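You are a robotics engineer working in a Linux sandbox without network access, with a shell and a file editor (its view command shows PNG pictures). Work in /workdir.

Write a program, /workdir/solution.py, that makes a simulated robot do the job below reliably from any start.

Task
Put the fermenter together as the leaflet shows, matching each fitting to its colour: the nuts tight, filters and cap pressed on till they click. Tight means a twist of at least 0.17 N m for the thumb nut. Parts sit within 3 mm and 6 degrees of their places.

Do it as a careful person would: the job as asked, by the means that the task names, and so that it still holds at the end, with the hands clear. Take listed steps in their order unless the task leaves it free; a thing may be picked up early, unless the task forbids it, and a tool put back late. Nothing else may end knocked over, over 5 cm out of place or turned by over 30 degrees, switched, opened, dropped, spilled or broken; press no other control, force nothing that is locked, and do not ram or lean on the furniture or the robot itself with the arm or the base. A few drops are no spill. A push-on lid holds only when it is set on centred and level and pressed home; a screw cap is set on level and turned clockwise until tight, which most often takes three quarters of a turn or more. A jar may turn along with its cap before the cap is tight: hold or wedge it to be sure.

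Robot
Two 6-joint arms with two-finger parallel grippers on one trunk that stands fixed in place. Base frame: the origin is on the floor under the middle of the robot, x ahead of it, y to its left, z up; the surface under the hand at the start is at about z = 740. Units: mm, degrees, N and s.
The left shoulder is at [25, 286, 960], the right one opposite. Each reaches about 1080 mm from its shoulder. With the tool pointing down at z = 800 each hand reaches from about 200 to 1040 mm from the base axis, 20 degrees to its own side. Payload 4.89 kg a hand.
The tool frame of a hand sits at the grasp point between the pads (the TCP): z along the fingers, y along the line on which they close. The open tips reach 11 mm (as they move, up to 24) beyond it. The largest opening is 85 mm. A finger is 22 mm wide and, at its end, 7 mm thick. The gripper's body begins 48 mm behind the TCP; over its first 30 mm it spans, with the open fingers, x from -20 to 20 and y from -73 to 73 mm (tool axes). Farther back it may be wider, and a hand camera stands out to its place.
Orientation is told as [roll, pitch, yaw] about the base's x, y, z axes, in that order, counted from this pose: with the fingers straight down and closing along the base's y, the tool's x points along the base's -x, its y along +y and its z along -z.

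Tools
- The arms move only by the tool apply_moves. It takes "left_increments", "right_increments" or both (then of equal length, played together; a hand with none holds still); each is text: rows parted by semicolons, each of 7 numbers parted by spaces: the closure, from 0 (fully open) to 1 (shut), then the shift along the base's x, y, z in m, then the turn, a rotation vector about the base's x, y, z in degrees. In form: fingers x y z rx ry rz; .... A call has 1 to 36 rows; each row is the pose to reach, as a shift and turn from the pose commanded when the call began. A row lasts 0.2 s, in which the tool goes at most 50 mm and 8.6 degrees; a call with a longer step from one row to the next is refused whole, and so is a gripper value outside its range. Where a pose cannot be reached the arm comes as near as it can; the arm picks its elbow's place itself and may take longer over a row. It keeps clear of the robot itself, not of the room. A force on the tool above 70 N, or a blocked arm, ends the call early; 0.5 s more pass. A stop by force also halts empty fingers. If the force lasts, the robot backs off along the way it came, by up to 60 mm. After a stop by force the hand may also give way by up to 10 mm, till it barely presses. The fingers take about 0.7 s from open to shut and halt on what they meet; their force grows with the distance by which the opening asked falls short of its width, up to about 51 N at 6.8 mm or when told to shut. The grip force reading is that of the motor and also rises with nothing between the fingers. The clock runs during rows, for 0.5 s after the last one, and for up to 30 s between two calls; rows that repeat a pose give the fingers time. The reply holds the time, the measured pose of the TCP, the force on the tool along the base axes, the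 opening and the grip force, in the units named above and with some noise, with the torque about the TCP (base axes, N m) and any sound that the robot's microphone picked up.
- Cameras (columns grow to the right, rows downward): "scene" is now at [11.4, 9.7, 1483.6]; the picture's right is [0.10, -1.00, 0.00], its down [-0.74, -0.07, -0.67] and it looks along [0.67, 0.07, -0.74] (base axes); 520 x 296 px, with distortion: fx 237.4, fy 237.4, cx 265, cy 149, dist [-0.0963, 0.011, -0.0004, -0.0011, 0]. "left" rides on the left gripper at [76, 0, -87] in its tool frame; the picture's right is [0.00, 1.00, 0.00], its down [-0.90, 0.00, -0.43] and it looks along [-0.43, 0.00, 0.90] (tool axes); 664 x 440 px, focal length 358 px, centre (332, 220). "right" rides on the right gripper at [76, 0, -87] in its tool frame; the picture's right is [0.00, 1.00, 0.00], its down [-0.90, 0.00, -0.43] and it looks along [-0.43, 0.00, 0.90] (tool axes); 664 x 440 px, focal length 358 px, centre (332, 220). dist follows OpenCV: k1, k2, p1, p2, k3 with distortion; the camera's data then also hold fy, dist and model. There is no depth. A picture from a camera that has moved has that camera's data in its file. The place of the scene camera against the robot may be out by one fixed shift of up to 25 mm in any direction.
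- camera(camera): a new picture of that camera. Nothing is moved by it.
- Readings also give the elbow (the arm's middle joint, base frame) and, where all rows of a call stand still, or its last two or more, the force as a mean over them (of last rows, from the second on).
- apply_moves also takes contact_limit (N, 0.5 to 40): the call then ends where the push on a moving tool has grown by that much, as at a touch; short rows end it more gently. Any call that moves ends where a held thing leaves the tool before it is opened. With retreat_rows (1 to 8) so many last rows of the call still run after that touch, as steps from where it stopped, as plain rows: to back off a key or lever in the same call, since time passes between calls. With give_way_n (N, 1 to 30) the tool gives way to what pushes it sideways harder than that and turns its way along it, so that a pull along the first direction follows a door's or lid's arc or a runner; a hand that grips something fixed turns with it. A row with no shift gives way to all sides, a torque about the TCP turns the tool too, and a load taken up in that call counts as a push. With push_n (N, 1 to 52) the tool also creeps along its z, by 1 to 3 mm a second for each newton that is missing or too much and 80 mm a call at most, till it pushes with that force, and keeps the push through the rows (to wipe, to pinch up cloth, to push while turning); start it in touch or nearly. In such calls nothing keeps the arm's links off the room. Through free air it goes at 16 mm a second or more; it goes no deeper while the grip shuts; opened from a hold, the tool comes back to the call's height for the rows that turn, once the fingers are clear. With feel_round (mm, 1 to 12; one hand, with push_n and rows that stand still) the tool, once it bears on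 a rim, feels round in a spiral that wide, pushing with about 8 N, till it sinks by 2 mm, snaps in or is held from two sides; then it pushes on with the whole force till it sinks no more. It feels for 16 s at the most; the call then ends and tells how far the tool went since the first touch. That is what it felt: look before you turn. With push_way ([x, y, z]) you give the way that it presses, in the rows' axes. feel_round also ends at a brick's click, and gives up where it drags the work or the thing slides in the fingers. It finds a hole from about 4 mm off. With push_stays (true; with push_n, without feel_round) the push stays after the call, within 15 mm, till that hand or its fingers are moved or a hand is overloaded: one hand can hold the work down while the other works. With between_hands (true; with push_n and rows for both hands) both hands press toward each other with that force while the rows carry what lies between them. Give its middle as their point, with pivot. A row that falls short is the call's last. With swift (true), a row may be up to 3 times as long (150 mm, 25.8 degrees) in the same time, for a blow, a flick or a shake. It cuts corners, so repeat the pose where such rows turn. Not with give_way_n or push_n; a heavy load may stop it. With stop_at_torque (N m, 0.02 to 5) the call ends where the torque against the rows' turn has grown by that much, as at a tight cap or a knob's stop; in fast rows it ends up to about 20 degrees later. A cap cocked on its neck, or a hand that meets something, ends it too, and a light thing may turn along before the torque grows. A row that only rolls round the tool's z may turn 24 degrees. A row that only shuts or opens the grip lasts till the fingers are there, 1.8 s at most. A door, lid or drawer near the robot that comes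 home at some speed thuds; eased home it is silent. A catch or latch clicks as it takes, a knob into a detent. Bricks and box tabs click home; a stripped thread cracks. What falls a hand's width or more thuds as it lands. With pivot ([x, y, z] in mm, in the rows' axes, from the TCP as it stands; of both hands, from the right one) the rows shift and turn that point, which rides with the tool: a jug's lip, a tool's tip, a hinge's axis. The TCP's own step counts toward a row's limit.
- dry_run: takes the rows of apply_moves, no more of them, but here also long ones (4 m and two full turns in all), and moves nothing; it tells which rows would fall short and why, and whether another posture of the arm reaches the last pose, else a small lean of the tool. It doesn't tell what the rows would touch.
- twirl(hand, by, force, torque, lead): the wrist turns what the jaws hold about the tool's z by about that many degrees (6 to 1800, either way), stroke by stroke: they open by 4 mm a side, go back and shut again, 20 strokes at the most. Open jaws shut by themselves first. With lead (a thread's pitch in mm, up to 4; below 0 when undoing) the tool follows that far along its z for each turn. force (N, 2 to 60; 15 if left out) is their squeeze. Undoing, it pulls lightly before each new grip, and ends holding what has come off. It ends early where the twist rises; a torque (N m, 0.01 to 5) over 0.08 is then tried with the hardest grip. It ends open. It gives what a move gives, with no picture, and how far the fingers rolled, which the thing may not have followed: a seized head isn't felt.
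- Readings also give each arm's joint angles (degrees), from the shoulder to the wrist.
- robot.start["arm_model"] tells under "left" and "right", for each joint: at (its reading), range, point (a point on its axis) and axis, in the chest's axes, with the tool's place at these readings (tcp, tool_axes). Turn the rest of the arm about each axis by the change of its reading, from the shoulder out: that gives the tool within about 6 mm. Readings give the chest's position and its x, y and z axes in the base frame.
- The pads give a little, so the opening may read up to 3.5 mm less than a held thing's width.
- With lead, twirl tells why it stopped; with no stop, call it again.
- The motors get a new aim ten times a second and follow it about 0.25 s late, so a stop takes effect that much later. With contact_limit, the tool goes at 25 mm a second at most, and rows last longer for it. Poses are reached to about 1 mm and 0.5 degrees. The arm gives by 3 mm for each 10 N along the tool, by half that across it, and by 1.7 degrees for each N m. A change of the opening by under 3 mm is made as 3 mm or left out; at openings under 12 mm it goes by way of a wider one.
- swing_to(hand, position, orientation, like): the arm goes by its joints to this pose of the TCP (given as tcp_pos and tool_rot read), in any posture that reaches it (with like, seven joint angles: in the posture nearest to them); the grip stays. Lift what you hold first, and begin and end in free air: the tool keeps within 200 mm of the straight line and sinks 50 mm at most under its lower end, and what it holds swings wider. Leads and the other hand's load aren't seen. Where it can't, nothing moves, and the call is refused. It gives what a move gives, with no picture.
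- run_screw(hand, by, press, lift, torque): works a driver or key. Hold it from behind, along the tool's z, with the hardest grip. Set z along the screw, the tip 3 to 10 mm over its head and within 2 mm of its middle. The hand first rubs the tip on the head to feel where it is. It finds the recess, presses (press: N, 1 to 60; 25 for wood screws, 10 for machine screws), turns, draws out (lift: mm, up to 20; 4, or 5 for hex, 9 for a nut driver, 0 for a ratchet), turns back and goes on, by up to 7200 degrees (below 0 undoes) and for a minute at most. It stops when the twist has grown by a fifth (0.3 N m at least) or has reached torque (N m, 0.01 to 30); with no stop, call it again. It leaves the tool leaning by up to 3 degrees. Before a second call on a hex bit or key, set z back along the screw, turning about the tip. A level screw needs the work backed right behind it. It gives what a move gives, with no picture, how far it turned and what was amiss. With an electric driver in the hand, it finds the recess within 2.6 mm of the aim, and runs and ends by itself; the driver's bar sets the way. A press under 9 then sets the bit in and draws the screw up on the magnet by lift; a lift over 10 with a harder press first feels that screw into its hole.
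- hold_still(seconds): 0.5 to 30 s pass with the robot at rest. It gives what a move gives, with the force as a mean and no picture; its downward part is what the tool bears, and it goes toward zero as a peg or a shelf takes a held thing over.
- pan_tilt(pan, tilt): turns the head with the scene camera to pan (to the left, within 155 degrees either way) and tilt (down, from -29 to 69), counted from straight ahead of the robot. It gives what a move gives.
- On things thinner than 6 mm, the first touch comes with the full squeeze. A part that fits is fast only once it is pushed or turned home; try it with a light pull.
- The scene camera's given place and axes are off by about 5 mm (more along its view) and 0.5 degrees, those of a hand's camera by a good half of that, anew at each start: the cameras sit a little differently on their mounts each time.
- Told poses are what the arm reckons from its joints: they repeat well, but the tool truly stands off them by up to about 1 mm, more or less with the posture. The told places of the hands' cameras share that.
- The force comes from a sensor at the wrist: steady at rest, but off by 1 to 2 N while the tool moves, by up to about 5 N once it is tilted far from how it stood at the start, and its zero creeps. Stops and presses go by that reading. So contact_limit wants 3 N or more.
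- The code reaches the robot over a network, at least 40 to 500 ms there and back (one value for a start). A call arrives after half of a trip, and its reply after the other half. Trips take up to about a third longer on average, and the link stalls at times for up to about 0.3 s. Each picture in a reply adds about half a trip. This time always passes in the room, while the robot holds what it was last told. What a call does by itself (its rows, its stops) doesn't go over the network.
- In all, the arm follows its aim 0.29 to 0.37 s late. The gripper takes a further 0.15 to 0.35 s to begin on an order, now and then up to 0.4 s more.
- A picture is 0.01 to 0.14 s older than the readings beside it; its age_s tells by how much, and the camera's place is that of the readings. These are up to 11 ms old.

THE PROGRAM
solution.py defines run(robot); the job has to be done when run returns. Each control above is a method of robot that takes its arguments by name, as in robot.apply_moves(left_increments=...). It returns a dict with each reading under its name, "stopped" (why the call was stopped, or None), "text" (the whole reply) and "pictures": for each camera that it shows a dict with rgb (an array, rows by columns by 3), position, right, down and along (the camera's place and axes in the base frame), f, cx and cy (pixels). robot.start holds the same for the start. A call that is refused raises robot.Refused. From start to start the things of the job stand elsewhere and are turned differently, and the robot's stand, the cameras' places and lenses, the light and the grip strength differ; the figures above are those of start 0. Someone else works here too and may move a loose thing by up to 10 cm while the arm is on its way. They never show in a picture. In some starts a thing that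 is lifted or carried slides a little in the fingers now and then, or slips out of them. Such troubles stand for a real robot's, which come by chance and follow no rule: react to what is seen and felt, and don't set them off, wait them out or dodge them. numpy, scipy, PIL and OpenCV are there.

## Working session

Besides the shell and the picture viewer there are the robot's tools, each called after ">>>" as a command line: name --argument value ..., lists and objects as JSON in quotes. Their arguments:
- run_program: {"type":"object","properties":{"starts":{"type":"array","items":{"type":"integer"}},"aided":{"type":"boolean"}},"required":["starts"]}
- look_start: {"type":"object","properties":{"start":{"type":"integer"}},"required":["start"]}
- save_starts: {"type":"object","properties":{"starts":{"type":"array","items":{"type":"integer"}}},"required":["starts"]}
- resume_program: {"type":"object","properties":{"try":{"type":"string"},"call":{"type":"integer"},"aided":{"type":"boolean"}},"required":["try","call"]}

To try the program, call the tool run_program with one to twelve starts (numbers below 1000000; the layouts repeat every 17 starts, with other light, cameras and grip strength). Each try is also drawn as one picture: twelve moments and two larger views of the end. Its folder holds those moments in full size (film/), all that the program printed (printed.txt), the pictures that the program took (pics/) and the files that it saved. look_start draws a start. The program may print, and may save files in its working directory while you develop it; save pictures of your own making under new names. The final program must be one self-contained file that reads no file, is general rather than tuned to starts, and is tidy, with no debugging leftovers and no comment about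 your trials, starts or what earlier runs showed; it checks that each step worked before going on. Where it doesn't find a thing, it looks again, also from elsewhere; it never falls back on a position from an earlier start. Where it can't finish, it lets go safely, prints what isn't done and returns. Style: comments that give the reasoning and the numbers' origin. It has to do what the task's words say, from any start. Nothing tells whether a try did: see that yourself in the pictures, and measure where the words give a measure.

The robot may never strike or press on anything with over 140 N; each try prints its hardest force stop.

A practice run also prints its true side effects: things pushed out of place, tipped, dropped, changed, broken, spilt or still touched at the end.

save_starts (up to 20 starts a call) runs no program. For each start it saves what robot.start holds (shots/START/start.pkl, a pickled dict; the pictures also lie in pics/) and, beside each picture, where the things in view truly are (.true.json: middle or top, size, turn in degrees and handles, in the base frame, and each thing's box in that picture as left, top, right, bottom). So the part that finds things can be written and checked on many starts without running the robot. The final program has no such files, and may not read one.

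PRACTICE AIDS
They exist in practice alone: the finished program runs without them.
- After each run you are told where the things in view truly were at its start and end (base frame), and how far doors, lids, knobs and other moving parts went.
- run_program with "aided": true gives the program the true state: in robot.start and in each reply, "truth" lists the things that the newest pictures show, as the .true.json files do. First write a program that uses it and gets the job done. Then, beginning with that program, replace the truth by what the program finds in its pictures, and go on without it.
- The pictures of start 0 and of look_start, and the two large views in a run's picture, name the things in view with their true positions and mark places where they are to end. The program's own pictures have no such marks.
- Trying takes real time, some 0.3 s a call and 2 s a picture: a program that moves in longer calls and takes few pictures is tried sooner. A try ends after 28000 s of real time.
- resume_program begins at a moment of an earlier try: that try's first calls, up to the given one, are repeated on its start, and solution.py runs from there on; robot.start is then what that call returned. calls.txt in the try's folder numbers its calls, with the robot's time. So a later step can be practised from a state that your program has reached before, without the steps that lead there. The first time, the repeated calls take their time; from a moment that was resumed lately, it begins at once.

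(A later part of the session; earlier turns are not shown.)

```bash
cd /workdir && cat src/20_vision.py src/45_steps.py
```

```text
# ------------------------------------------------------------------------------------ vision

DIRECTIONS = 8          # edges are sorted into this many orientations

# Hue (degrees) and least saturation of each paint, once the table is balanced to its pale green.
TABLE_COLOUR = np.array([146.0, 152.0, 138.0])
HUES = {"red": (-15, 16, 0.45), "orange": (14, 33, 0.55), "brass": (28, 56, 0.45),
        "yellow": (40, 62, 0.5), "green": (105, 165, 0.35), "blue": (200, 232, 0.45),
        "navy": (190, 240, 0.2), "purple": (250, 295, 0.25)}


def tip_reach(gap):
    """How far the tips stand beyond the TCP: the pads swing on 57 mm links."""
    return np.sqrt(57.15 ** 2 - (gap / 2 - 5.9) ** 2) - 32.65


def told_camera(picture):
    axes = np.column_stack([picture[key] for key in ("right", "down", "along")])
    return pose_at(picture["position"], Rotation.from_matrix(axes).as_matrix())


class Shot:
    """A hand camera's picture, with the poses of the camera and of the hand that carries it."""

    def __init__(self, picture, camera, tool=None, gap=None):
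        self.camera, self.tool, self.gap = camera, tool, gap
        self.focal = picture["f"]
        self.centre = np.array([picture["cx"], picture["cy"]]) - 0.5
        self.image = cv2.GaussianBlur(np.asarray(picture["rgb"], np.float32), (0, 0), 0.8)
        self.size = np.array(self.image.shape[1::-1])

    def project(self, points, camera=None):
        camera = self.camera if camera is None else camera
        local = (points - camera[:3, 3]) @ camera[:3, :3]
        return self.centre + self.focal * local[..., :2] / np.maximum(local[..., 2:], 1.0)

    def on_level(self, pixels, z):
        """Where the rays through these pixels come down to the height z."""
        rays = np.c_[(pixels - self.centre) / self.focal, np.ones(len(pixels))] @ self.camera[:3, :3].T
        eye = self.camera[:3, 3]
        return eye + rays * ((z - eye[2]) / np.minimum(rays[:, 2:], -1e-3))

    def cells(self, pixels):
        """Row and column indices."""
        index = np.clip(np.rint(pixels), 0, self.size - 1).astype(int)
        return index[..., 1], index[..., 0]

    def shows(self, points):
        """Which points lie in the frame and not behind a finger."""
        pixels = self.project(points)
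        shown = ((pixels > 3) & (pixels < self.size - 4)).all(1)
        if self.gap is None:
            return shown
        to_tool = inverse(self.tool)
        start = apply(to_tool, points)
        ray = apply(to_tool, self.camera[:3, 3]) - start + 1e-9
        tip, pad = tip_reach(self.gap), self.gap / 2
        finger = [((-12, pad - 0.3, tip - 38), (12, pad + 8, tip + 1)),
                  ((-8, pad + 7, tip - 40), (8, pad + 14, tip - 5)),
                  ((-20, pad - 2, tip - 90), (20, pad + 34, tip - 36))]
        for box, side in itertools.product(finger, (1, -1)):
            cuts = (np.array(box)[:, None] * (1, side, 1) - start) / ray
            shown &= np.maximum(cuts.min(0).max(1), 0) > cuts.max(0).min(1)
        return shown

    @cached_property
    def slopes(self):
        """The gradient of the colour channel that changes most, in grey levels per pixel."""
        across, down = (cv2.Sobel(self.image, cv2.CV_32F, *order) / 8 for order in ((1, 0), (0, 1)))
        channel = np.argmax(across ** 2 + down ** 2, axis=2)[..., None]
        return [np.take_along_axis(slope, channel, 2)[..., 0] for slope in (across, down)]

    @cached_property
    def faintest(self):
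        """The weakest gradient that stands out from this picture's grain."""
        return max(1.6, 2.6 * float(np.percentile(np.hypot(*self.slopes), 40)))

    @cached_property
    def edge_distance(self):
        """For each orientation, every pixel's distance to the nearest such edge."""
        across, down = self.slopes
        edges = cv2.Canny((across * 16).astype(np.int16), (down * 16).astype(np.int16),
                          16 * self.faintest, 26 * self.faintest, L2gradient=True) > 0
        direction = np.arctan2(down, across) * DIRECTIONS / np.pi
        maps = []
        for k in range(DIRECTIONS):
            alike = np.abs((direction - k + DIRECTIONS / 2) % DIRECTIONS - DIRECTIONS / 2) < 1.15
            maps.append(cv2.distanceTransform((~(edges & alike)).astype(np.uint8), cv2.DIST_L2, 3))
        return np.minimum(maps, 100)

    @cached_property
    def colours(self):
        """A mask for each paint.  The table fills most of the view and gives the white balance."""
        pixels = self.image[::4, ::4].reshape(-1, 3)
        table = np.median(pixels[pixels[:, 1] > 0.6 * np.percentile(pixels[:, 1], 70)], axis=0)
        balanced = (self.image * (TABLE_COLOUR / table)).astype(np.float32)
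        hue, saturation, value = cv2.split(cv2.cvtColor(balanced, cv2.COLOR_RGB2HSV))
        masks = {name: ((hue - low) % 360 < high - low) & (saturation > least) & (value > 25)
                 for name, (low, high, least) in HUES.items()}
        masks["brass"] |= (self.image[..., :2].min(2) > 225) & (saturation > 0.1)       # glare
        masks["white"] = (value > 110) & (saturation < 0.2) & (balanced[..., 0] > 0.99 * balanced[..., 1])
        return masks

    def find_edges(self, pixels, normals, reach):
        """Offset along each normal to the likeliest edge within reach, and a weight for it."""
        steps = np.arange(-reach - 1, reach + 1.1, 0.5)
        lines = (pixels[:, None] + steps[:, None] * normals[:, None]).astype(np.float32)
        profile = cv2.remap(self.image, lines[..., 0], lines[..., 1], cv2.INTER_CUBIC,
                            borderMode=cv2.BORDER_REPLICATE)
        slope = np.sqrt(((profile[:, 2:] - profile[:, :-2]) ** 2).mean(2))
        before, here, after = slope[:, :-2], slope[:, 1:-1], slope[:, 2:]
        steps = steps[2:-2]
        peaks = (here >= before) & (here > after) & (here > 0.7 * self.faintest)
        best = (np.arange(len(pixels)),
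                np.argmax(peaks * np.sqrt(here) * np.exp(-(steps / reach) ** 2), axis=1))
        bend = np.minimum(before[best] - 2 * here[best] + after[best], -1e-6)
        offsets = steps[best[1]] + np.clip(0.25 * (before[best] - after[best]) / bend, -0.5, 0.5)
        return offsets, peaks[best] * np.minimum(1, here[best] / (3 * self.faintest))


class Outline:
    """The edges that a shape should show in one shot when it stands near a given pose."""

    def __init__(self, shape, pose, shot, others=()):
        self.shape, self.shot = shape, shot
        eye = shot.camera[:3, 3]

        def in_sight(points):
            shown = shot.shows(points)
            for other, place in others:
                back = inverse(place)
                shown &= ~other.hides(apply(back, points), apply(back, eye), roughly=True)
            return shown

        points, tangents = shape.edges(apply(inverse(pose), eye))
        shown = in_sight(apply(pose, np.vstack([points] + [spot for spot, _ in shape.spots])))
        self.spots = list(itertools.compress(shape.spots, shown[len(points):]))
        shown = shown[:len(points)]
        self.share = float(shown.mean())
        self.points = points[shown]
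        along = unit(self.pixels(pose, 0.1 * tangents[shown]) - self.pixels(pose))
        self.normals = along[:, ::-1] * (1, -1)
        direction = np.arctan2(self.normals[:, 1], self.normals[:, 0]) * DIRECTIONS / np.pi
        self.directions = np.rint(direction).astype(int) % DIRECTIONS

    def pixels(self, pose, offset=0.0, camera=None):
        return self.shot.project(apply(pose, self.points + offset), camera)

    def _cells(self, poses, points):
        return self.shot.cells(self.shot.project(
            points @ poses[:, :3, :3].transpose(0, 2, 1) + poses[:, None, :3, 3]))

    def scores(self, poses, slack, most=90):
        """For each pose, how well edges (to within slack pixels) and colours agree: 0 to 1."""
        if not len(self.points):
            return np.zeros(len(poses))
        some = np.unique(np.linspace(0, len(self.points) - 1, most).astype(int))
        cells, directions = self._cells(poses, self.points[some]), self.directions[some]
        along, across = (np.exp(-0.5 * (self.shot.edge_distance[(way, *cells)] / slack) ** 2).mean(1)
                         for way in (directions, (directions + DIRECTIONS // 2) % DIRECTIONS))
        # Print and clutter have edges in every direction, so crossing edges count against a match.
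        score = along - 0.3 * across
        if self.spots:
            rows, columns = self._cells(poses, np.array([spot for spot, _ in self.spots]))
            score *= 0.3 + 0.7 * np.mean([self.shot.colours[colour][rows[:, k], columns[:, k]]
                                          for k, (_, colour) in enumerate(self.spots)], axis=0)
        return score

    def match(self, pose, reach):
        """Pair each point with an edge of the picture."""
        pixels = self.pixels(pose)
        offsets, self.weights = self.shot.find_edges(pixels, self.normals, reach)
        self.found = pixels + offsets[:, None] * self.normals

    def misses(self, pose, camera=None):
        """Distance in pixels from each point to the edge that it is paired with."""
        return ((self.pixels(pose, camera=camera) - self.found) * self.normals).sum(1)


def fit(shape, pose, shots, spread, about=None, others=(), search=True):
    """Fit a shape to pictures; returns its pose and the match's score (nan if it is out of sight).

    spread says how far it may be off: three shifts and three turns in the axes of the pose
    `about` (by default the base's axes at the shape's middle), 0 for those that are known.
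    others are (shape, pose) pairs that may stand in front of it.
    """
    spread = np.array(spread, float)
    about = pose_at(apply(pose, shape.middle)) if about is None else about
    local = inverse(about) @ pose
    free = np.flatnonzero(spread)

    def posed(steps):
        return about @ nudges(steps) @ local

    def outlines(step):
        views = [Outline(shape, posed(step)[0], shot, others) for shot in shots]
        return [view for view in views if len(view.points) >= 12]

    def scores(views, steps, slack, most=90):
        poses = posed(steps)
        return np.average([view.scores(poses, slack, most) for view in views], axis=0,
                          weights=[len(view.points) for view in views])

    step = np.zeros(6)
    scatter = np.random.default_rng(0).normal(size=(150 * len(free), 6))
    scatter[0] = 0
    for scale, slack in ((1.2, 3.0), (0.5, 2.0), (0.2, 1.2)) if search else ():
        views = outlines(step)
        if not views:
            return pose, np.nan
        steps = step + scale * spread * scatter
        unlikely = 0.004 * ((steps[:, free] / spread[free]) ** 2).sum(1)
        step = steps[np.argmax(scores(views, steps, slack) - unlikely)]

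    for reach in (3.0, 2.0, 1.5):
        views = outlines(step)
        if not views:
            return pose, np.nan
        for view in views:
            view.match(posed(step)[0], reach)
        weights = np.concatenate([view.weights for view in views])
        weights *= min(1, 60 / (weights.sum() + 1e-9))          # neighbouring points share their errors
        trials = posed(np.vstack([step, step + 0.01 * np.eye(6)[free]]))
        misses, *probed = (np.concatenate([view.misses(trial) for view in views]) for trial in trials)
        slopes = (np.array(probed) - misses).T / 0.01
        change = np.zeros(len(free))
        for _ in range(5):              # least squares, reweighted so that stray edges drop out
            trust = weights / (1 + ((misses + slopes @ change) / (0.3 * reach)) ** 2)
            change = -np.linalg.solve(slopes.T * trust @ slopes + np.diag(spread[free] ** -2),
                                      slopes.T @ (trust * misses) + step[free] / spread[free] ** 2)
        step[free] += change
    return posed(step)[0], float(scores(views, step, 1.2, 400)[0])


def fit_warily(shape, pose, shots, usual, mishap, about=None, others=()):
    """Fit within the usual spread, unless the wider one of a mishap gives a clearly better match."""
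    near, far = (fit(shape, pose, shots, spread, about, others) for spread in (usual, mishap))
    log("    warily", round(near[1], 2), round(far[1], 2))  # dev
    return far if far[1] > near[1] + 0.08 else near


def detect(kind, rest, shot, table, height_doubt, count=1):
    """Search a whole picture for a part that rests so on the table; returns (score, pose) pairs."""
    shape = kind.looks(rest)
    first, last = kind.yaws if abs(rest[2, 2]) > 0.9 else (0, 360)
    extent = np.linalg.norm(apply(rest, shape.points)[:, :2], axis=1).max()
    yaw_step = float(np.clip(np.degrees(6 / extent), 3, 20))    # moves the far edges by 6 mm
    stances = [pose_at(UP * table, turn(yaw)) @ rest for yaw in np.arange(first, last + 1, yaw_step)]

    # Only such pixels are tried as have the first spot's colour or, for bare metal and glass, as
    # lie on an edge.
    if shape.spots:
        anchor, likely = shape.spots[0][0], shot.colours[shape.spots[0][1]]
    else:
        anchor, likely = shape.points[np.argmax(apply(rest, shape.points)[:, 2])], shot.edge_distance.min(0) < 3
    pixels = 3 * np.argwhere(likely[::3, ::3])[:, ::-1]
    places = shot.on_level(pixels, table + apply(rest, anchor)[2])
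    near = (np.linalg.norm(places - shot.camera[:3, 3], axis=1) < 750) & shot.shows(places)
    places, tiles = places[near], (pixels[near] // 110) @ (1, 100)

    candidates = []
    for tile in np.unique(tiles):       # within a tile the part looks much the same everywhere
        spots = places[tiles == tile]
        for stance in stances:
            poses = np.tile(stance, (len(spots), 1, 1))
            poses[:, :3, 3] += spots - apply(stance, anchor)
            view = Outline(shape, poses[len(poses) // 2], shot)
            if view.share > 0.3:
                scores = view.scores(poses, 2.5, 40)
                candidates += [(scores[k], poses[k]) for k in np.argsort(-scores)[:1 + 20 * (count > 1)]]

    def distinct(matches, limit, by_turn):
        kept = []
        for score, pose in sorted(matches, key=lambda match: -match[0]):
            if len(kept) < limit and all(
                    np.linalg.norm(apply(pose, shape.middle) - apply(other, shape.middle)) > 12
                    or by_turn and np.linalg.norm(turn_between(pose, other)) > 25 for _, other in kept):
                kept.append((score, pose))
        return kept

    results = []
    for score, pose in distinct(candidates, count + 4, True):
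        if score > 0.25:
            pose, score = fit(shape, pose, [shot], (3, 3, height_doubt, 0, 0, yaw_step * (last > first) / 2))
            if score > 0 and Outline(shape, pose, shot).share > 0.55:
                results.append((score, pose))
    return distinct(results, count, False)


# -------------------------------------------------------------------------- the leaflet's steps

@dataclass(eq=False)
class Step:
    part: str
    base: str               # the part by which its seat is found
    seat: tuple             # where its origin comes to rest, in the base's axes
    entry: float            # how far above the seat it first can touch
    finish: str = "rest"    # or "screw", or "click"
    yaw: float = 0.0


PLATE_TOP = 6.0
THREAD = 5.3            # a loose nut rests on the start of the thread, this far over the plate


def into_port(part, colour):
    return Step(part, "head plate", (*PORTS[colour], PORT_HEIGHT), -KINDS[part].shape.foot)


NUTS = [Step("nut", "head plate", (*rod, PLATE_TOP + THREAD), 10, "screw") for rod in RODS]
STEPS = [
    Step("vessel", "stand", (0, 0, 18), ROD_TOP - 18),
    Step("cage", "vessel", (0, 0, 5.5), 95, yaw=30),
    Step("stirrer", "cage", (0, 0, 22), 27),
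    Step("gasket", "vessel", (0, 0, 93), 7),
    Step("head plate", "stand", (0, 0, 122.3), 30),
    *NUTS,
    into_port("temperature probe", "yellow"),
    into_port("oxygen probe", "blue"),
    into_port("acidity probe", "red"),
    into_port("sampling pipe", "orange"),
    into_port("exhaust cooler", "purple"),
    into_port("air pipe", "green"),
    Step("cap", "sampling pipe", (0, 0, 30), 10, "click"),
    Step("exhaust filter", "exhaust cooler", (0, 0, 52), 10, "click"),
    Step("air filter", "air pipe", (0, 0, 30), 10, "click"),
    Step("motor", "head plate", (0, 0, 11.7), 95),
]
```

```bash
cd /workdir && cat src/30_arm.py src/40_bench.py
```

```text
# -------------------------------------------------------------------------------------- arms

WIDEST = 85.0           # the fingers' largest opening


@lru_cache(maxsize=None)
def hand_balls(gap):
    """The hand as balls (x, y, z, radius) in tool axes; on the fingers they are mere points."""
    tip, pad = tip_reach(gap), gap / 2
    balls = [(share * half, pad + y, tip - up, 0) for share in (-1, -0.5, 0, 0.5, 1) for y in (0, 7)
             for half, up in ((6, 0), (9.5, 1.6), (11, 5), (11, 12), (11, 20), (11, 28), (11, 37))]
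    for share in np.linspace(0, 1, 9):                                      # the finger's back flares out
        balls += [(x * (7 + 6.5 * share), pad + 11 + 20 * share, tip - 7 - 40 * share, 0) for x in (-1, 0, 1)]
    knuckle = np.array([pad + 25.5, tip - 51])
    elbow = np.array([55 + gap / 12, -62 - gap / 4])
    for share in np.linspace(0, 1, 5):                                      # outer and inner link
        balls += [(x, *(knuckle + share * (elbow - knuckle)), 6.5) for x in (-7, 7)]
        balls += [(x, pad + 7.5 + share * (6 - pad), tip - 44.5 - share * 45, 6.5) for x in (-13, 13)]
    balls += [(x, -y, z, radius) for x, y, z, radius in balls]
    balls += [(0, y, -60, 14) for y in (-12, 0, 12)]                        # palm
    balls += [(0, 0, z, 44) for z in (-115, -150, -190)]                    # body
    balls += [(-42, y, z, 18) for y in (-9, 9) for z in (-88, -108)]        # box on its back
    balls += [(77, 0, -92, 23), (52, 0, -105, 14)]                          # camera and its stalk
    return np.array(balls)


class Arm:
    """One arm with its hand and camera."""

    def __init__(self, robot, side, work):
        self.robot, self.side = robot, side
        model = robot.start["arm_model"][side]
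        points, axes = np.array(model["point"]), np.array(model["axis"])
        self.shoulder = points[0] + robot.start["chest position"]
        self.upper, self.fore = (np.linalg.norm(np.cross(points[end] - points[start], axes[1]))
                                 for start, end in ((1, 3), (3, 4)))
        self.offset = (points[6] - points[0]) @ axes[1]         # of the wrist from the arm's plane
        self.link = abs((points[6] - points[5]) @ axes[5])
        self.length = abs((model["tcp"] - points[5]) @ axes[6])
        self._read(robot.start)
        self.aim = self.pose            # the commanded pose, from which rows are counted
        self.asked_gap = WIDEST
        self.told_mount = self.mount = None     # the camera in tool axes, as told and as it truly sits
        self.load = self.hold = None            # the part in the hand, and its pose in tool axes
        self.clicked = False                    # whether a click was heard while this arm worked
        # An idle hand waits high up, swung outwards from the work.
        self.home, self.other_home = (
            pose_at(shoulder + polar(340, heading(work - shoulder) + 60 * np.sign(shoulder[1]), 160), FINGERS_DOWN)
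            for shoulder in (self.shoulder, self.shoulder * (1, -1, 1)))

    def _read(self, reply):
        roll, pitch, yaw = reply[self.side + "_tool_rot"]
        self.pose = pose_at(reply[self.side + "_tcp_pos"], turn(yaw, pitch, roll) @ FINGERS_DOWN)
        self.force = np.array(reply.get(self.side + "_mean force", reply[self.side + "_contact_force"]))
        self.torque = np.array(reply[self.side + "_ft_torque"])
        self.gap = reply[self.side + "_finger_gap"]

    # -- what the arm can reach

    def _wrist(self, pose):
        """Bearing of the arm's plane, and the wrist's three joints from the hand inwards."""
        outer = pose[:3, 3] - self.length * pose[:3, 2]
        out = outer - self.shoulder
        bearing = heading(out) - np.degrees(np.arcsin(np.clip(self.offset / np.hypot(*out[:2]), -1, 1)))
        across = polar(1, bearing + 90)
        middle = outer - self.link * unit(np.cross(pose[:3, 2], across))
        return bearing, np.array([outer, middle, middle - self.offset * across])

    def off_trunk(self, place):
        """The level way out to a place from the line between the shoulders."""
        span = abs(self.shoulder[1])
        return place[:2] - (self.shoulder[0], np.clip(place[1], -span, span))

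    def slack(self, pose):
        """How much farther the arm could stretch; negative where the pose is not to be had."""
        _, (outer, middle, inner) = self._wrist(pose)
        stretch = np.linalg.norm(inner - self.shoulder)
        spin = angle(unit(middle - outer), pose[:3, 0])         # the last joint turns 170 at most
        if spin > 163 or stretch < 220 or min(np.hypot(*self.off_trunk(joint)) for joint in (outer, middle)) < 130:
            return -100.0                                       # folded up, or at the trunk
        if min(np.hypot(*joint[:2] - self.other_home[:2, 3]) for joint in (outer, middle, inner)) < 260:
            return -100.0
        return self.upper + self.fore - 8 - stretch             # the model is good to 6 mm

    def bearing(self, place):
        """The yaw at which a hand that points down at this place has its last joint centred."""
        return self._wrist(pose_at(place, FINGERS_DOWN))[0]

    def balls(self, pose, gap):
        """Hand, wrist and forearm as balls in the base frame."""
        hand = hand_balls(round(gap))
        joints = self._wrist(pose)[1]
        # The elbow is always bent upwards, so the line to the shoulder is the forearm's worst case.
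        forearm = joints[2] + np.outer((70, 140, 210), unit(self.shoulder + 80 * UP - joints[2]))
        links = np.vstack([joints, (joints[1] + joints[2]) / 2, forearm])
        return np.vstack([np.c_[apply(pose, hand[:, :3]), hand[:, 3]], np.c_[links, np.full(len(links), 62)]])

    def between(self, start, goal, shares):
        """Poses on the way: turning the way round that the wrist allows, and drawn in to stay in reach."""
        angles = []
        for pose in (start, goal):
            roll, pitch, yaw = Rotation.from_matrix(pose[:3, :3] @ FINGERS_DOWN).as_euler("xyz", degrees=True)
            bearing = self._wrist(pose)[0]
            angles.append(np.array([bearing + wrap(yaw - bearing), pitch, roll]))
        least = min(0, self.slack(start), self.slack(goal))
        poses = []
        for share in shares:
            pose = pose_at(start[:3, 3] + share * (goal[:3, 3] - start[:3, 3]),
                           turn(*angles[0] + share * (angles[1] - angles[0])) @ FINGERS_DOWN)
            poses.append(self.within_reach(pose, least) if share < 1 else goal)
        return poses

    def within_reach(self, pose, least=0.0):
        for _ in range(3):
            bearing, joints = self._wrist(pose)
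            excess = np.linalg.norm(joints[2] - self.shoulder) - (self.upper + self.fore - 8 - least)
            pose = shifted(pose, polar(-1.1 * max(excess, 0), bearing))
        return pose

    # -- moving

    def play(self, path, **options):
        """Go along a path, a row for each entry: a pose, or a new opening.  Tells why it stopped, if it did."""
        path = list(path)
        while path:
            poses, rows, vector = [self.aim], [], np.zeros(3)
            # Beyond 120 degrees, rotation vectors keep even steps only about one fixed axis.
            while path and len(rows) < 36 and (np.linalg.norm(vector) < 120 or np.hypot(*vector[:2]) < 3):
                pose = path.pop(0)
                if np.isscalar(pose):
                    self.asked_gap, pose = pose, poses[-1]
                before, vector = vector, turn_between(self.aim, pose)
                if np.linalg.norm(vector - before) > 180:
                    vector -= 360 * unit(vector)
                poses.append(pose)
                rows.append([1 - self.asked_gap / WIDEST, *(pose - self.aim)[:3, 3] / 1000, *vector])
            stop = self._send(poses, "; ".join(" ".join(f"{value:.5f}" for value in row) for row in rows), options)
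            if stop:
                return stop
        return None

    def _send(self, poses, rows, options):
        try:
            reply = self.robot.apply_moves(**{self.side + "_increments": rows}, **options)
        except self.robot.Refused as refusal:
            raise Setback(f"a move was refused ({refusal})") from refusal
        self._read(reply)
        self.clicked |= any(sound in str(reply.get("heard")) for sound in ("snap", "click"))
        stop = reply["stopped"] or ("out of reach" if "short by" in reply["text"] else None)
        if stop and "row's line" in stop:
            line = [blend(start, end, k / 20) for start, end in zip(poses, poses[1:]) for k in range(21)]
            self.aim = min(line, key=lambda pose: np.hypot(distance(pose, self.pose),
                                                           np.linalg.norm(turn_between(pose, self.pose))))
        else:
            self.aim = self.pose if stop or "push_n" in options else poses[-1]
        if self.load:
            self.load.pose = self.pose @ self.hold
            if self.gap < 1.5 or "left the tool" in str(stop):
                name, self.load = self.load.name, None
                raise Setback(f"the {name} slipped out of the fingers")
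        return stop

    def rows(self, start, goal, pace=45.0):
        """Rows that set off and arrive gently, within the limits of 50 mm and 8.6 degrees a row."""
        shares = np.linspace(0, 1, 41)
        fine = [start] + self.between(start, goal, shares[1:])
        effort = np.cumsum([0] + [max(distance(a, b) / pace, np.linalg.norm(turn_between(a, b)) / 7, 1e-6)
                                  for a, b in zip(fine, fine[1:])])
        speeds = [1.0] if effort[-1] < 0.3 else [0.4] + [1.0] * int(np.ceil(effort[-1] - 0.8)) + [0.4]
        marks = np.cumsum(speeds)[:-1] / sum(speeds) * effort[-1]
        return self.between(start, goal, np.interp(marks, effort, shares)) + [goal]

    def move(self, *stations, pace=45.0):
        """Move through free air and come to rest; an opening among the poses is taken on there."""
        path, goal = [], self.aim
        for station in stations:
            if not np.isscalar(station):
                path, goal = path + self.rows(goal, station, pace), station
            elif station != self.asked_gap:
                path.append(station)
        stop = self.play(path + [goal] * 2)
        # After a stop or a push the commanded pose is only known roughly; each arrival tells it better.
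        if not stop and distance(self.pose, goal) > 2:
            self.aim = self.pose
            stop = self.play(self.rows(self.aim, goal, pace) + [goal] * 2)
        if stop or distance(self.pose, goal) > 6:
            raise Setback(f"the {self.side} hand did not arrive ({stop or 'it stands off its aim'})")
        self.aim = blend(self.aim, self.pose, 0.3)

    def feel(self, goal, limit, pace=5.0):
        """Go straight towards a pose until the push has grown by limit; tells whether it met something."""
        count = 1 + int(distance(self.aim, goal) / pace + np.linalg.norm(turn_between(self.aim, goal)) / 7)
        path = [blend(self.aim, goal, (k + 1) / count) for k in range(count)]
        return self.play(path, contact_limit=limit) is not None

    def grip(self, gap):
        self.play([gap, self.aim])

    def withdraw(self, by):
        self.move(shifted(self.aim, UP * by), pace=15)

    # -- looking

    def _picture(self):
        return self.robot.camera(camera=self.side)["pictures"][self.side]

    def calibrate(self):
        """The camera sits a few mm off its told place; the open pads in its picture tell how."""
        pads = pads_shape(85.4, tip_reach(85.4))                # 85.4 at the end stop
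        for ahead in (0, 60, 120):                              # other places give other backgrounds
            self.move(WIDEST, shifted(self.home, (ahead, 0, 0)))
            picture = self._picture()
            told = told_camera(picture)
            shots = [Shot(picture, told)]
            tool, _ = fit(pads, self.pose, shots, (3, 3, 4, 0, 0, 0), about=told)
            tool, score = fit(pads, tool, shots, (2, 2, 2, 0.3, 0.3, 0.3), about=told)
            if score > 0.6:
                self.told_mount, self.mount = inverse(self.pose) @ told, inverse(tool) @ told
                log("calibrated", self.side, score, self.mount[:3, 3] - self.told_mount[:3, 3])  # dev
                return
        raise Setback(f"the {self.side} fingers don't stand out in their camera's picture")

    def shoot(self):
        picture = self._picture()
        tool = told_camera(picture) @ inverse(self.told_mount)
        return Shot(picture, tool @ self.mount, tool, self.gap)

    def viewpoint(self, target, axes, range_, off_centre=(0, 0)):
        """The pose with these tool axes from which the camera has the target in view."""
        camera = pose_at(axes=axes) @ self.mount
        sight = camera[:3, :3] @ unit(np.array([*off_centre, 1.0]))
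        return pose_at(target - range_ * sight - camera[:3, 3], axes)


def tool_axes(yaw, lean=0.0):
    """Fingers leaning out towards the bearing yaw; the camera is on the opposite side."""
    return turn(yaw, -lean) @ FINGERS_DOWN


# ------------------------------------------------------------------------ the bench, as known

class Thing:
    """Something on the table, as it was last seen."""

    def __init__(self, name, pose):
        self.name, self.kind, self.pose = name, KINDS[name], pose
        self.mounted = False

    @property
    def middle(self):
        return apply(self.pose, self.kind.looks(self.pose).middle)

    @property
    def standing(self):
        return abs(self.pose[2, 2]) > 0.9

    def prisms(self):
        """Its bulk as columns: x, y, cos and sin of the yaw, half length and width, radius, bore, top."""
        shape, axis = self.kind.shape, self.pose[:3, 2]
        rows = []
        for x, y, z0, r0, z1, r1, bore in shape.cones + shape.bulk:
            centre, half, radius = apply(self.pose, (x, y, (z0 + z1) / 2)), (z1 - z0) / 2, max(r0, r1)
            level, steep = np.hypot(*axis[:2]), abs(axis[2])
            top = centre[2] + half * steep + radius * level
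            if self.standing:
                rows.append((*centre[:2], 1, 0, 0, 0, radius, bore, top))
            else:
                rows.append((*centre[:2], *axis[:2] / level, half * level + radius * steep, radius, 0, 0, top))
        for x, y, length, width, top in shape.blocks:
            centre = apply(self.pose, (x, y, top))
            rows.append((*centre[:2], *unit(self.pose[:2, 0]), length, width, 0, 0, centre[2]))
        return rows


class Room:
    """The free space over the table.  Obstacles reach down to it, so straight up is always free."""

    def __init__(self, things, table):
        self.table = table
        self.prisms = np.array([row for thing in things for row in thing.prisms()]).reshape(-1, 9)

    def around(self, balls):
        """The least distance from these balls to anything; distances over 40 aren't told apart."""
        reach = self.prisms[:, 4:7].sum(1, keepdims=True) + 40
        near = ((self.prisms[:, :2] > (balls[:, :2] - balls[:, 3:]).min(0) - reach)
                & (self.prisms[:, :2] < (balls[:, :2] + balls[:, 3:]).max(0) + reach)).all(1)
        x, y, cos, sin, length, width, radius, bore, top = self.prisms[near].T[:, :, None]
        dx, dy = balls[:, 0] - x, balls[:, 1] - y
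        along, across = np.abs(dx * cos + dy * sin) - length, np.abs(dy * cos - dx * sin) - width
        core = np.hypot(np.maximum(along, 0), np.maximum(across, 0)) + np.minimum(np.maximum(along, across), 0)
        beside, above = np.maximum(core - radius, np.where(bore > 0, bore - core, -1e3)), balls[:, 2] - top
        apart = np.where((beside > 0) & (above > 0), np.hypot(beside, above), np.maximum(beside, above))
        return float(min((apart - balls[:, 3]).min(initial=40), (balls[:, 2] - balls[:, 3]).min() - self.table))


# ------------------------------------------------------------------------------ grasp planning

@dataclass
class Grasp:
    pose: np.ndarray        # of the tool, in the part's axes
    width: float
    point: np.ndarray       # where the pads press on the part, in tool axes
    opening: float          # of the fingers as they come
    cost: float


@dataclass
class Plan:
    cost: float
    thing: Thing
    arm: Arm
    grasp: Grasp
    goal: np.ndarray        # the part's pose at the end, turned as suits the arm
    entry: float            # how far it has to come straight down there


YAWS = np.arange(0, 360, 10)
YAW_POSES = [pose_at(axes=turn(yaw)) for yaw in YAWS]
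APPROACH = 32.0         # the last stretch down to a part is felt out
TILTS = sorted({sign * tilt for sign in (1, -1) for tilt in (0, 10, 20, 30, 45, 60, 75, 90, 120, 135, 150)}, key=abs)


def grasps(kind):
    """The pads close across the part's axis, and the hand may tilt about their line."""
    for (off_axis, top, width, length), tilt in itertools.product(kind.grips, TILTS):
        # Where room is short, the fingers open less and take less of it, at last only with one corner.
        corner = -5.7 * np.sign(tilt * (90 - abs(tilt)))
        for across, depth, below_top, play, cost in ((0, 0.5 * length, 0.5 * length, 11, 0),
                                                     (0, 0.35 * length, 0.35 * length, 7, 1),
                                                     (corner, 5.3, 2.5, 7, 4)):
            axes, point = tool_axes(0, tilt), np.array([across, 0, tip_reach(width) - depth])
            height = top - below_top if abs(tilt) <= 90 else top - length + below_top / 2 - 2
            # Tilted back, the hand hides what a long part does below the pads from its own camera.
            cost += 2 * (tilt < 0 and top - kind.shape.foot > 70)
            for side in (1, -1) if off_axis else (1,):
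                yield Grasp(pose_at((0, side * off_axis, height) - axes @ point, axes), width, point, width + play, cost)


def presses(kind):
    """The shut fingertips just over a part's top; tilted, they bear with their round corner."""
    for tilt in TILTS:
        axes, corner = tool_axes(0, tilt), np.array([5.7 * np.sign(tilt), 0, tip_reach(0) - 5.3])
        yield Grasp(pose_at(UP * (kind.shape.top + 5.3 + 1.5) - axes @ corner, axes), 0, corner, 0, 0)


def stance_costs(arm, grasp, pose, rooms, lift):
    """What it costs, for each of the yaws, to have the hand on a part in this pose; inf if it can't."""
    costs = np.full(len(YAWS), np.inf)
    for k, yaw in enumerate(YAW_POSES):
        tool = pose @ yaw @ grasp.pose
        if tool[2, 2] > -0.49 or abs(tool[2, 1]) > 0.12:        # leans over 60, or one pad is lower
            continue
        if min(arm.slack(tool), arm.slack(shifted(tool, UP * lift))) < 0:
            continue
        balls = arm.balls(tool, grasp.opening)
        own, others = (room.around(balls) for room in rooms)
        if min(own, others) > 0.7:
            costs[k] = (angle(tool[:3, 2], -UP) / 25 + 6 / (others + 1)
                        + 1.5 * max(0, -tool[2, 0])             # a low camera sees little
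                        + max(0, 25 - arm.slack(shifted(tool, UP * (lift + 40)))) / 40
                        + (wrap(heading(-tool[:3, 0]) - arm.bearing(tool[:3, 3])) / 180) ** 2)
    return costs


def stances(arms, choices, thing, others, table):
    """Each arm with each of these grasps on a mounted part, and their costs in each of the yaws."""
    rooms = Room([thing], table), Room(others, -np.inf)
    for arm, grasp in itertools.product(arms, choices):
        costs = grasp.cost + stance_costs(arm, grasp, pose_at(thing.pose[:3, 3]), rooms, APPROACH)
        if np.isfinite(costs).any():
            yield arm, grasp, costs


def best_plan(arms, thing, goal, entry, others, table, keyed=True):
    """The arm and grasp that take a thing to this goal most easily, or None.

    Unless it is keyed, it may end in any turn.
    """
    crowd = Room(others, -np.inf)
    here, there = ((Room([Thing(thing.name, pose)], table), crowd) for pose in (thing.pose, goal))
    period = thing.kind.repeat if keyed and thing.kind.repeat else YAWS[1]
    mismatch = np.where((YAWS[:, None] - YAWS) % period, np.inf, 0)
    best = None
    for arm, grasp in itertools.product(arms, grasps(thing.kind)):
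        leans = sum(angle((pose @ grasp.pose)[:3, 2], -UP) for pose in (thing.pose, goal) if pose[2, 2] > 0.9)
        if best and best.cost < grasp.cost + leans / 25:
            continue
        pick = stance_costs(arm, grasp, thing.pose, here, draw_out(thing))
        if np.isfinite(pick).any():
            costs = grasp.cost + mismatch + pick[:, None] + stance_costs(arm, grasp, goal, there, entry + 8)
            first, last = np.unravel_index(np.argmin(costs), costs.shape)
            if costs[first, last] < (best.cost if best else np.inf):
                best = Plan(costs[first, last], thing, arm, replace(grasp, pose=YAW_POSES[first] @ grasp.pose),
                            goal @ YAW_POSES[last - first], entry)
    return best


def draw_out(thing):
    """How far it has to be lifted straight up: a stem must leave its hole."""
    return max(APPROACH, 12 - thing.standing * thing.kind.shape.foot)


def rack_under(fittings):
    """The rack, from the row of fittings that hang in it."""
    places = np.array([thing.pose[:3, 3] for thing in fittings])
    along = np.linalg.svd(places - places.mean(0))[2][0]
    return Thing("rack", pose_at(places.mean(0) - UP * RACK_TOP, turn(heading(along))))
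```

```bash
cd /workdir && cat src/50_work.py src/55_wrench.py
```

```text
# ---------------------------------------------------------------------- moving about, looking

SURE, LIKELY, FAINT, ABSENT = 0.62, 0.48, 0.38, 0.22        # scores of a match between a model and a picture

# Beyond the stand and to its left: eight views of 800 x 440 mm show each place at least twice.
LOOKOUTS = [(-220, 140), (-220, 420), (90, 420), (90, 140), (-220, -140), (90, -140), (90, -420), (-220, -420)]
SIDES = [(0, -10), (140, -20), (-70, -20)]  # yaw and lean of the hand for a look from another side


def right_way_round(kind, pose, shots):
    """A part may look much the same end for end, so both ways are tried."""
    flipped = pose @ pose_at(UP * 2 * kind.waist, turn(roll=180))
    scores = [fit(kind.ends, way, shots, (1.5, 1.5, 0, 0, 0, 0))[1] for way in (pose, flipped)]
    log("    ends", np.round(scores, 2) * 100)  # dev
    return flipped if scores[1] > scores[0] + 0.05 else pose


class Bench:
    """Keeps track of where things are, and moves the arms about among them."""

    def __init__(self, robot):
        self.table = 740.0              # as the task tells it, until it is measured
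        head = told_camera(robot.start["pictures"]["scene"])    # the trunk may not face the work, the head does
        self.gaze = head[:3, 3] + head[:3, 2] * (self.table - head[2, 3]) / head[2, 2]
        self.arms = [Arm(robot, side, self.gaze) for side in ("left", "right")]
        self.things = []                # those whose place is known, but for what a hand holds
        self.lookouts = []              # the middles of views that cover the table
        self.outline = None             # within it there surely is table

    def named(self, name):
        return [thing for thing in self.things if thing.name == name]

    def others(self, thing):
        return [other for other in self.things if other is not thing]

    def covers(self, thing):
        """What may stand between a thing and the camera."""
        return [(other.kind.shape, other.pose) for other in self.others(thing) + [arm.load for arm in self.arms]
                if other and np.hypot(*(other.middle - thing.middle)[:2]) < 200]

    def inside(self, place):
        """How far a place lies within the outline of the things as they first stood."""
        return -np.inf if self.outline is None else cv2.pointPolygonTest(self.outline, np.float32(place[:2]), True)

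    def arm_for(self, place):
        return self.arms[int(place[1] < 100)]

    def travel(self, arm, goal, gap=None):
        """Go up, across and down, over everything on the way; the other arm makes room first."""
        if not arm.load and arm.gap > arm.asked_gap + 2:        # a setback has left it gripping something
            arm.grip(min(WIDEST, arm.gap + 10))
        for other in self.arms:
            if other is not arm and goal is not arm.home and distance(other.aim, other.home) > 5:
                self.travel(other, other.home)
        start, gap = arm.aim, arm.asked_gap if gap is None else gap
        span = np.hypot(*(goal - start)[:2, 3]) + 2 * np.linalg.norm(turn_between(start, goal))
        # A loose part, 100 high at most, may have been moved into a long way unseen.
        room = Room(self.things, self.table + 90 * (span > 200))

        def clearance(pose, opening=gap):
            load = apply(pose @ arm.hold, arm.load.kind.shape.hull) if arm.load else np.zeros((0, 3))
            return room.around(np.vstack([arm.balls(pose, opening), np.c_[load, np.zeros(len(load))]]))

        margin = 25 if span > 60 else min(25, clearance(start, arm.gap) - 1, clearance(goal) - 1)
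        for height in np.arange(min(start[2, 3], goal[2, 3]), 1250, 15):
            up, over = (arm.within_reach(shifted(end, UP * max(0, height - end[2, 3]))) for end in (start, goal))
            if all(clearance(pose) >= margin for pose in arm.between(up, over, np.linspace(0, 1, 3 + int(span / 20)))):
                break
        arm.move(up, gap, over, goal)

    def look_at(self, arm, thing, axes=None, gap=None):
        """Take a picture of a thing from as near as shows all of it and leaves the hand room."""
        if axes is None:
            axes = tool_axes(arm.bearing(thing.middle), -5)
        if gap is None:                 # so the fingers hide least
            gap = WIDEST if thing.kind.shape.radius < 30 else 0
        room = Room(self.things, self.table)
        pose = arm.viewpoint(thing.middle, axes, 185 + 1.2 * thing.kind.shape.radius)
        while room.around(arm.balls(arm.within_reach(pose), gap)) < 25:
            pose = shifted(pose, 10 * UP - 10 * axes @ arm.mount[:3, 2])
        self.travel(arm, arm.within_reach(pose), gap)
        return arm.shoot()

    def refit(self, thing, shots, spread):
        """Measure a thing anew, if it shows within about spread of its place; returns the score."""
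        shape, covers = thing.kind.looks(thing.pose), self.covers(thing)
        if thing.standing:
            about = pose_at(thing.middle)
            doubts = (spread, spread, 0.8, 0, 0, spread * (thing.kind.repeat > 0))
        else:
            about = pose_at(thing.middle, turn(heading(thing.pose[:3, 2])))
            doubts = (spread, spread, 0.8, 0, 1.5, 2 * spread)
        pose, score = fit(shape, thing.pose, shots, doubts, about, covers)
        log("  refit", thing.name, round(score, 2), pose[:3, 3] - thing.pose[:3, 3], turn_between(thing.pose, pose))  # dev
        show(shots[-1], [(shape, pose, covers)], f"{thing.name} {score:4.2f}")  # dev
        if score > FAINT:
            thing.pose = pose if thing.standing else right_way_round(thing.kind, pose, shots)
        return score

    @property
    def anchor(self):
        """The part that tells best where the fermenter stands."""
        return next(thing for thing in self.named("head plate") + self.named("stand") if thing.mounted)

    def follow(self, shot, spread=1.5):
        """The stand is loose: measure it anew, and let all that is mounted go along."""
        anchor, before = self.anchor, self.anchor.pose
        score = self.refit(anchor, [shot], spread)
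        for thing in self.others(anchor):
            if thing.mounted:
                thing.pose = anchor.pose @ inverse(before) @ thing.pose
        return score

    def find_fermenter(self):
        anchor = self.anchor
        if self.follow(self.look_at(self.arm_for(anchor.middle), anchor), 4) > FAINT:
            return
        for side in SIDES:
            _, shot = self.overview(anchor.middle, *side)
            for score, pose in detect(anchor.kind, np.eye(4), shot, anchor.pose[2, 3], 1.0):
                if score > FAINT:
                    change = pose @ inverse(anchor.pose)
                    for thing in self.things:
                        thing.pose = change @ thing.pose if thing.mounted else thing.pose
                    return
        raise Setback("the fermenter is not to be seen")

    def overview(self, place, yaw=0.0, lean=-10.0):
        """A picture of the table around a place, from well above the leaflet's top (270)."""
        arm = self.arm_for(place)
        target = np.array([*place[:2], self.table])
        pose = arm.viewpoint(target, tool_axes(arm.bearing(target) + yaw, lean), 440)
        pose[2, 3] = self.table + 335
        out = arm.off_trunk(pose[:3, 3])
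        pose[:2, 3] += unit(out) * max(0, 320 - np.hypot(*out))
        self.travel(arm, arm.within_reach(pose), WIDEST)
        return arm, arm.shoot()

    def confirm(self, thing, arm):
        """Take a near look at a sighting, to tell whether it is true and which way the part rests."""
        shot = self.look_at(arm, thing)
        matches = [(score, pose) for rest in thing.kind.rests.values()
                   for score, pose in detect(thing.kind, rest, shot, self.table, 1.0, 2)
                   if np.linalg.norm(Thing(thing.name, pose).middle - thing.middle) < 20]
        log("  confirm", [(round(score, 2), round(angle(pose[:3, 2], UP))) for score, pose in matches])  # dev
        thing.pose = max(matches, key=lambda match: match[0], default=(0, thing.pose))[1]
        return self.refit(thing, [shot], 4) > LIKELY

    def spot(self, wanted, views, fallen=False):
        """Enter those of the wanted things that show in these views; returns the names left over."""
        left = []
        for name in sorted(set(wanted), key=lambda name: (-KINDS[name].shape.radius, name)):
            kind, count, sightings = KINDS[name], wanted.count(name), []
            for (arm, shot), rest in itertools.product(views, list(kind.rests.values())[:None if fallen else 1]):
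                sightings += [(score, pose, arm) for score, pose in
                              detect(kind, rest, shot, self.table, 1.0, 4 if name == "nut" else 1)]
            for score, pose, arm in sorted(sightings, key=lambda sighting: -sighting[0]):
                thing = Thing(name, pose)
                # Large things come first, so that a port or a print isn't taken for a small part.
                if not count or score < FAINT or Room(self.things, -np.inf).around(np.r_[thing.middle, 6][None]) < 0:
                    continue
                # No hand goes far from the other things for a doubtful match: walls may be there.
                if score < SURE and self.inside(thing.middle) < -200:
                    continue
                log("sighted", name, round(score, 2), thing.middle)  # dev
                if score > SURE and thing.standing and not fallen or self.confirm(thing, arm):
                    self.things.append(thing)
                    count -= 1
            left += [name] * count
        return left

    def search(self, wanted, near):
        """Look for things, first around a place, then everywhere and from other sides."""
        places = sorted(self.lookouts, key=lambda place: np.linalg.norm(place - near))
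        for place, side in [(near, side) for side in SIDES] + [(place, side) for side in SIDES for place in places]:
            if wanted:
                try:
                    wanted = self.spot(wanted, [self.overview(place, *side)], fallen=True)
                except Setback as setback:
                    print(f"A view is left out: {setback}.")
        return wanted

    def find_stand(self):
        """Its rough pose, from where the head looks or from beside that."""
        for side, across in itertools.product(SIDES, (0, -250, 250)):
            _, shot = self.overview(self.gaze + polar(across, heading(self.gaze) + 90), *side)
            for score, pose in detect(KINDS["stand"], np.eye(4), shot, self.table, 6):
                if score > LIKELY:
                    return pose
        raise Setback("the stand is nowhere to be seen")

    def survey(self):
        """Find the table's height and everything on it."""
        self.things = []
        for arm in self.arms:
            self.travel(arm, arm.home)
        for arm in self.arms:
            arm.calibrate()
        pose = self.find_stand()
        self.lookouts = [pose[:3, 3] + turn(heading(pose[:3, 3])) @ (ahead, across, 0) for ahead, across in LOOKOUTS]
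        views = [self.overview(place) for place in self.lookouts]
        shots = [shot for _, shot in views]

        # Seen from several places, the stand tells the table's height.
        stand = Thing("stand", fit(KINDS["stand"].shape, pose, shots, (3, 3, 5, 0, 0, 1))[0])
        stand.mounted, self.things, self.table = True, [stand], stand.pose[2, 3]
        log("table", self.table, stand.pose[:3, 3] - pose[:3, 3])  # dev
        missing = self.spot(["leaflet", "holder"] + [step.part for step in STEPS], views)
        if len(self.things) > 2:
            self.outline = cv2.convexHull(np.float32([thing.pose[:2, 3] for thing in self.things]))
        log("missing", missing)  # dev
        self.search(self.spot(missing, views), stand.middle)
        for thing in self.things:
            if thing.standing:
                self.refit(thing, shots, 1.5)
        fittings = [thing for thing in self.things if thing.kind.shape.foot < 0 and thing.standing]
        if len(fittings) > 1:
            self.things.append(rack_under(fittings))

    def free_spots(self, thing):
        """Places on the table with room around them, the best for both arms first."""
        room, spots = Room(self.others(thing), -np.inf), []
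        places = [place for place in itertools.product(range(420, 820, 20), range(-800, 800, 20))
                  if self.inside(place) > 35]
        size = np.linalg.norm(thing.kind.shape.hull - thing.kind.shape.middle, axis=1).max()
        space = {place: room.around(np.array([[*place, self.table, size + 15]])) for place in places}
        for place in sorted(places, key=lambda place: np.hypot(place[0] - 600, place[1]) - 5 * space[place]):
            if space[place] > 0 and all(np.hypot(*np.subtract(place, spot)) > 80 for spot in spots):
                spots.append(place)
        return spots[:6]


# ------------------------------------------------------------------------------- turning nuts

PITCH = 1.0             # of the M6 rods
TIGHT = 0.25            # N m: the 0.17 asked for, and four times the reading's noise


def longest_swing(costs):
    """The ends of the longest unbroken run of yaws in which a stance can be had."""
    runs = [np.argmax(np.isinf(np.r_[np.roll(costs, -k), np.inf])) for k in range(len(YAWS))]
    return YAWS[np.argmax(runs)] + np.array([0, (max(runs) - 1) * YAWS[1]])


class Wrench:
    """A hand that turns a nut on its rod, stroke by stroke.

    Unlike the robot's own twirl it can lean, to reach a far rod, and keeps the camera off things.
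    """

    def __init__(self, bench, nut):
        def merit(stance):              # a unit of cost is worth 30 degrees of stroke
            return np.ptp(longest_swing(stance[2])) - 30 * stance[2].min()

        best = max(stances(bench.arms, grasps(nut.kind), nut, bench.others(nut), bench.table), key=merit, default=None)
        if best is None or np.ptp(longest_swing(best[2])) < 30:
            raise Setback("no hand has room to turn the nut")
        self.nut, self.arm, self.grasp = nut, best[0], best[1]
        self.end, self.start = longest_swing(best[2])           # clockwise, the yaw falls
        self.stroke = self.start - self.end
        log("  wrench", self.arm.side, self.stroke, angle(self.grasp.pose[:3, 2], -UP), self.grasp.opening, self.arm.slack(self._pose(self.start)))  # dev
        bench.travel(self.arm, shifted(self._pose(self.start), UP * APPROACH), self.grasp.opening)
        bench.follow(self.arm.shoot())
        if self.arm.feel(self._pose(self.start), 6):
            raise Setback("the fingers met something on their way down to the nut")

    def _pose(self, yaw):
        return pose_at(self.nut.pose[:3, 3], turn(yaw)) @ self.grasp.pose

    @property
    def _yaw(self):
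        middle = (self.start + self.end) / 2
        return middle + wrap(heading((self.arm.aim @ inverse(self.grasp.pose))[:3, 0]) - middle)

    def _arc(self, to, pitch=0.0):
        """Rows to this yaw: 24 degrees are allowed for a mere roll, 8.6 for a leaning hand."""
        pace = 22 if angle(self.grasp.pose[:3, 2], -UP) < 1 else 8
        yaws = np.linspace(self._yaw, to, 2 + int(abs(to - self._yaw) / pace))
        return [shifted(self._pose(yaw), UP * pitch * (yaw - yaws[0]) / 360) for yaw in yaws]

    def _turn(self, to, **options):
        before = self._yaw
        stop = self.arm.play(self._arc(to, PITCH), **options)
        self.nut.pose = shifted(self.nut.pose, UP * PITCH * (self._yaw - before) / 360)
        return stop

    def _twist(self):
        """The torque against a clockwise turn, about the rod."""
        lever = (self.arm.pose - self.nut.pose)[:3, 3] / 1000
        return (self.arm.torque + np.cross(lever, self.arm.force))[2]

    def _take(self, yaw, gap):
        """Take a new grip in this yaw; returns what the twist read with the fingers still free."""
        self.arm.play([self.grasp.opening, *self._arc(yaw)])
        zero = self._twist()
        self.arm.grip(gap)
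        if abs(self.arm.gap - self.grasp.width) > 3:
            self.release()
            raise Setback("the fingers missed the nut on its rod")
        return zero

    def release(self):
        self.arm.grip(self.grasp.opening)

    def spin(self, degrees):
        """Turn the nut that far clockwise, or until it binds."""
        while abs(degrees) > 1:
            first, stroke = self.start if degrees > 0 else self.end, np.clip(degrees, -self.stroke, self.stroke)
            self._take(first, self.grasp.width - 4)
            f0 = self.arm.force  # dev
            degrees = 0 if self._turn(first - stroke, stop_at_torque=0.2) else degrees - stroke
            log("    stroke", round(degrees), f0, self.arm.force, self._twist(), self.arm.gap)  # dev
        self.release()

    def tighten(self):
        """Turn until the nut is tight, by small steps once it bears; returns how far that was."""
        turned, small_steps = 0, 2
        while turned < 360 * THREAD / PITCH:
            zero, twist = self._take(self.start, 0), 0.0
            twists = []  # dev
            while self._yaw > self.end + 1 and twist < TIGHT:
                # The twist grows by up to 0.04 N m a degree, and a fast turn stops 20 degrees late.
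                if small_steps:
                    self._turn(max(self.end, self._yaw - 6))
                    twist = self._twist() - zero
                    small_steps = 3 if twist > 0.06 else small_steps - 1
                elif self._turn(self.end, stop_at_torque=0.12):
                    small_steps = 4
                twists.append(round(twist * 100))  # dev
            turned += self.start - self._yaw
            log("    twists", round(turned), zero, *twists, self.arm.force)  # dev
            if twist >= TIGHT:
                self.release()          # the sensor's zero shifts as the hand turns: read it again
                log("    released", twist + zero - self._twist())  # dev
                if twist + zero - self._twist() > TIGHT - 0.03:
                    return turned
        self.release()
        raise Setback("a nut keeps turning without getting tight")
```

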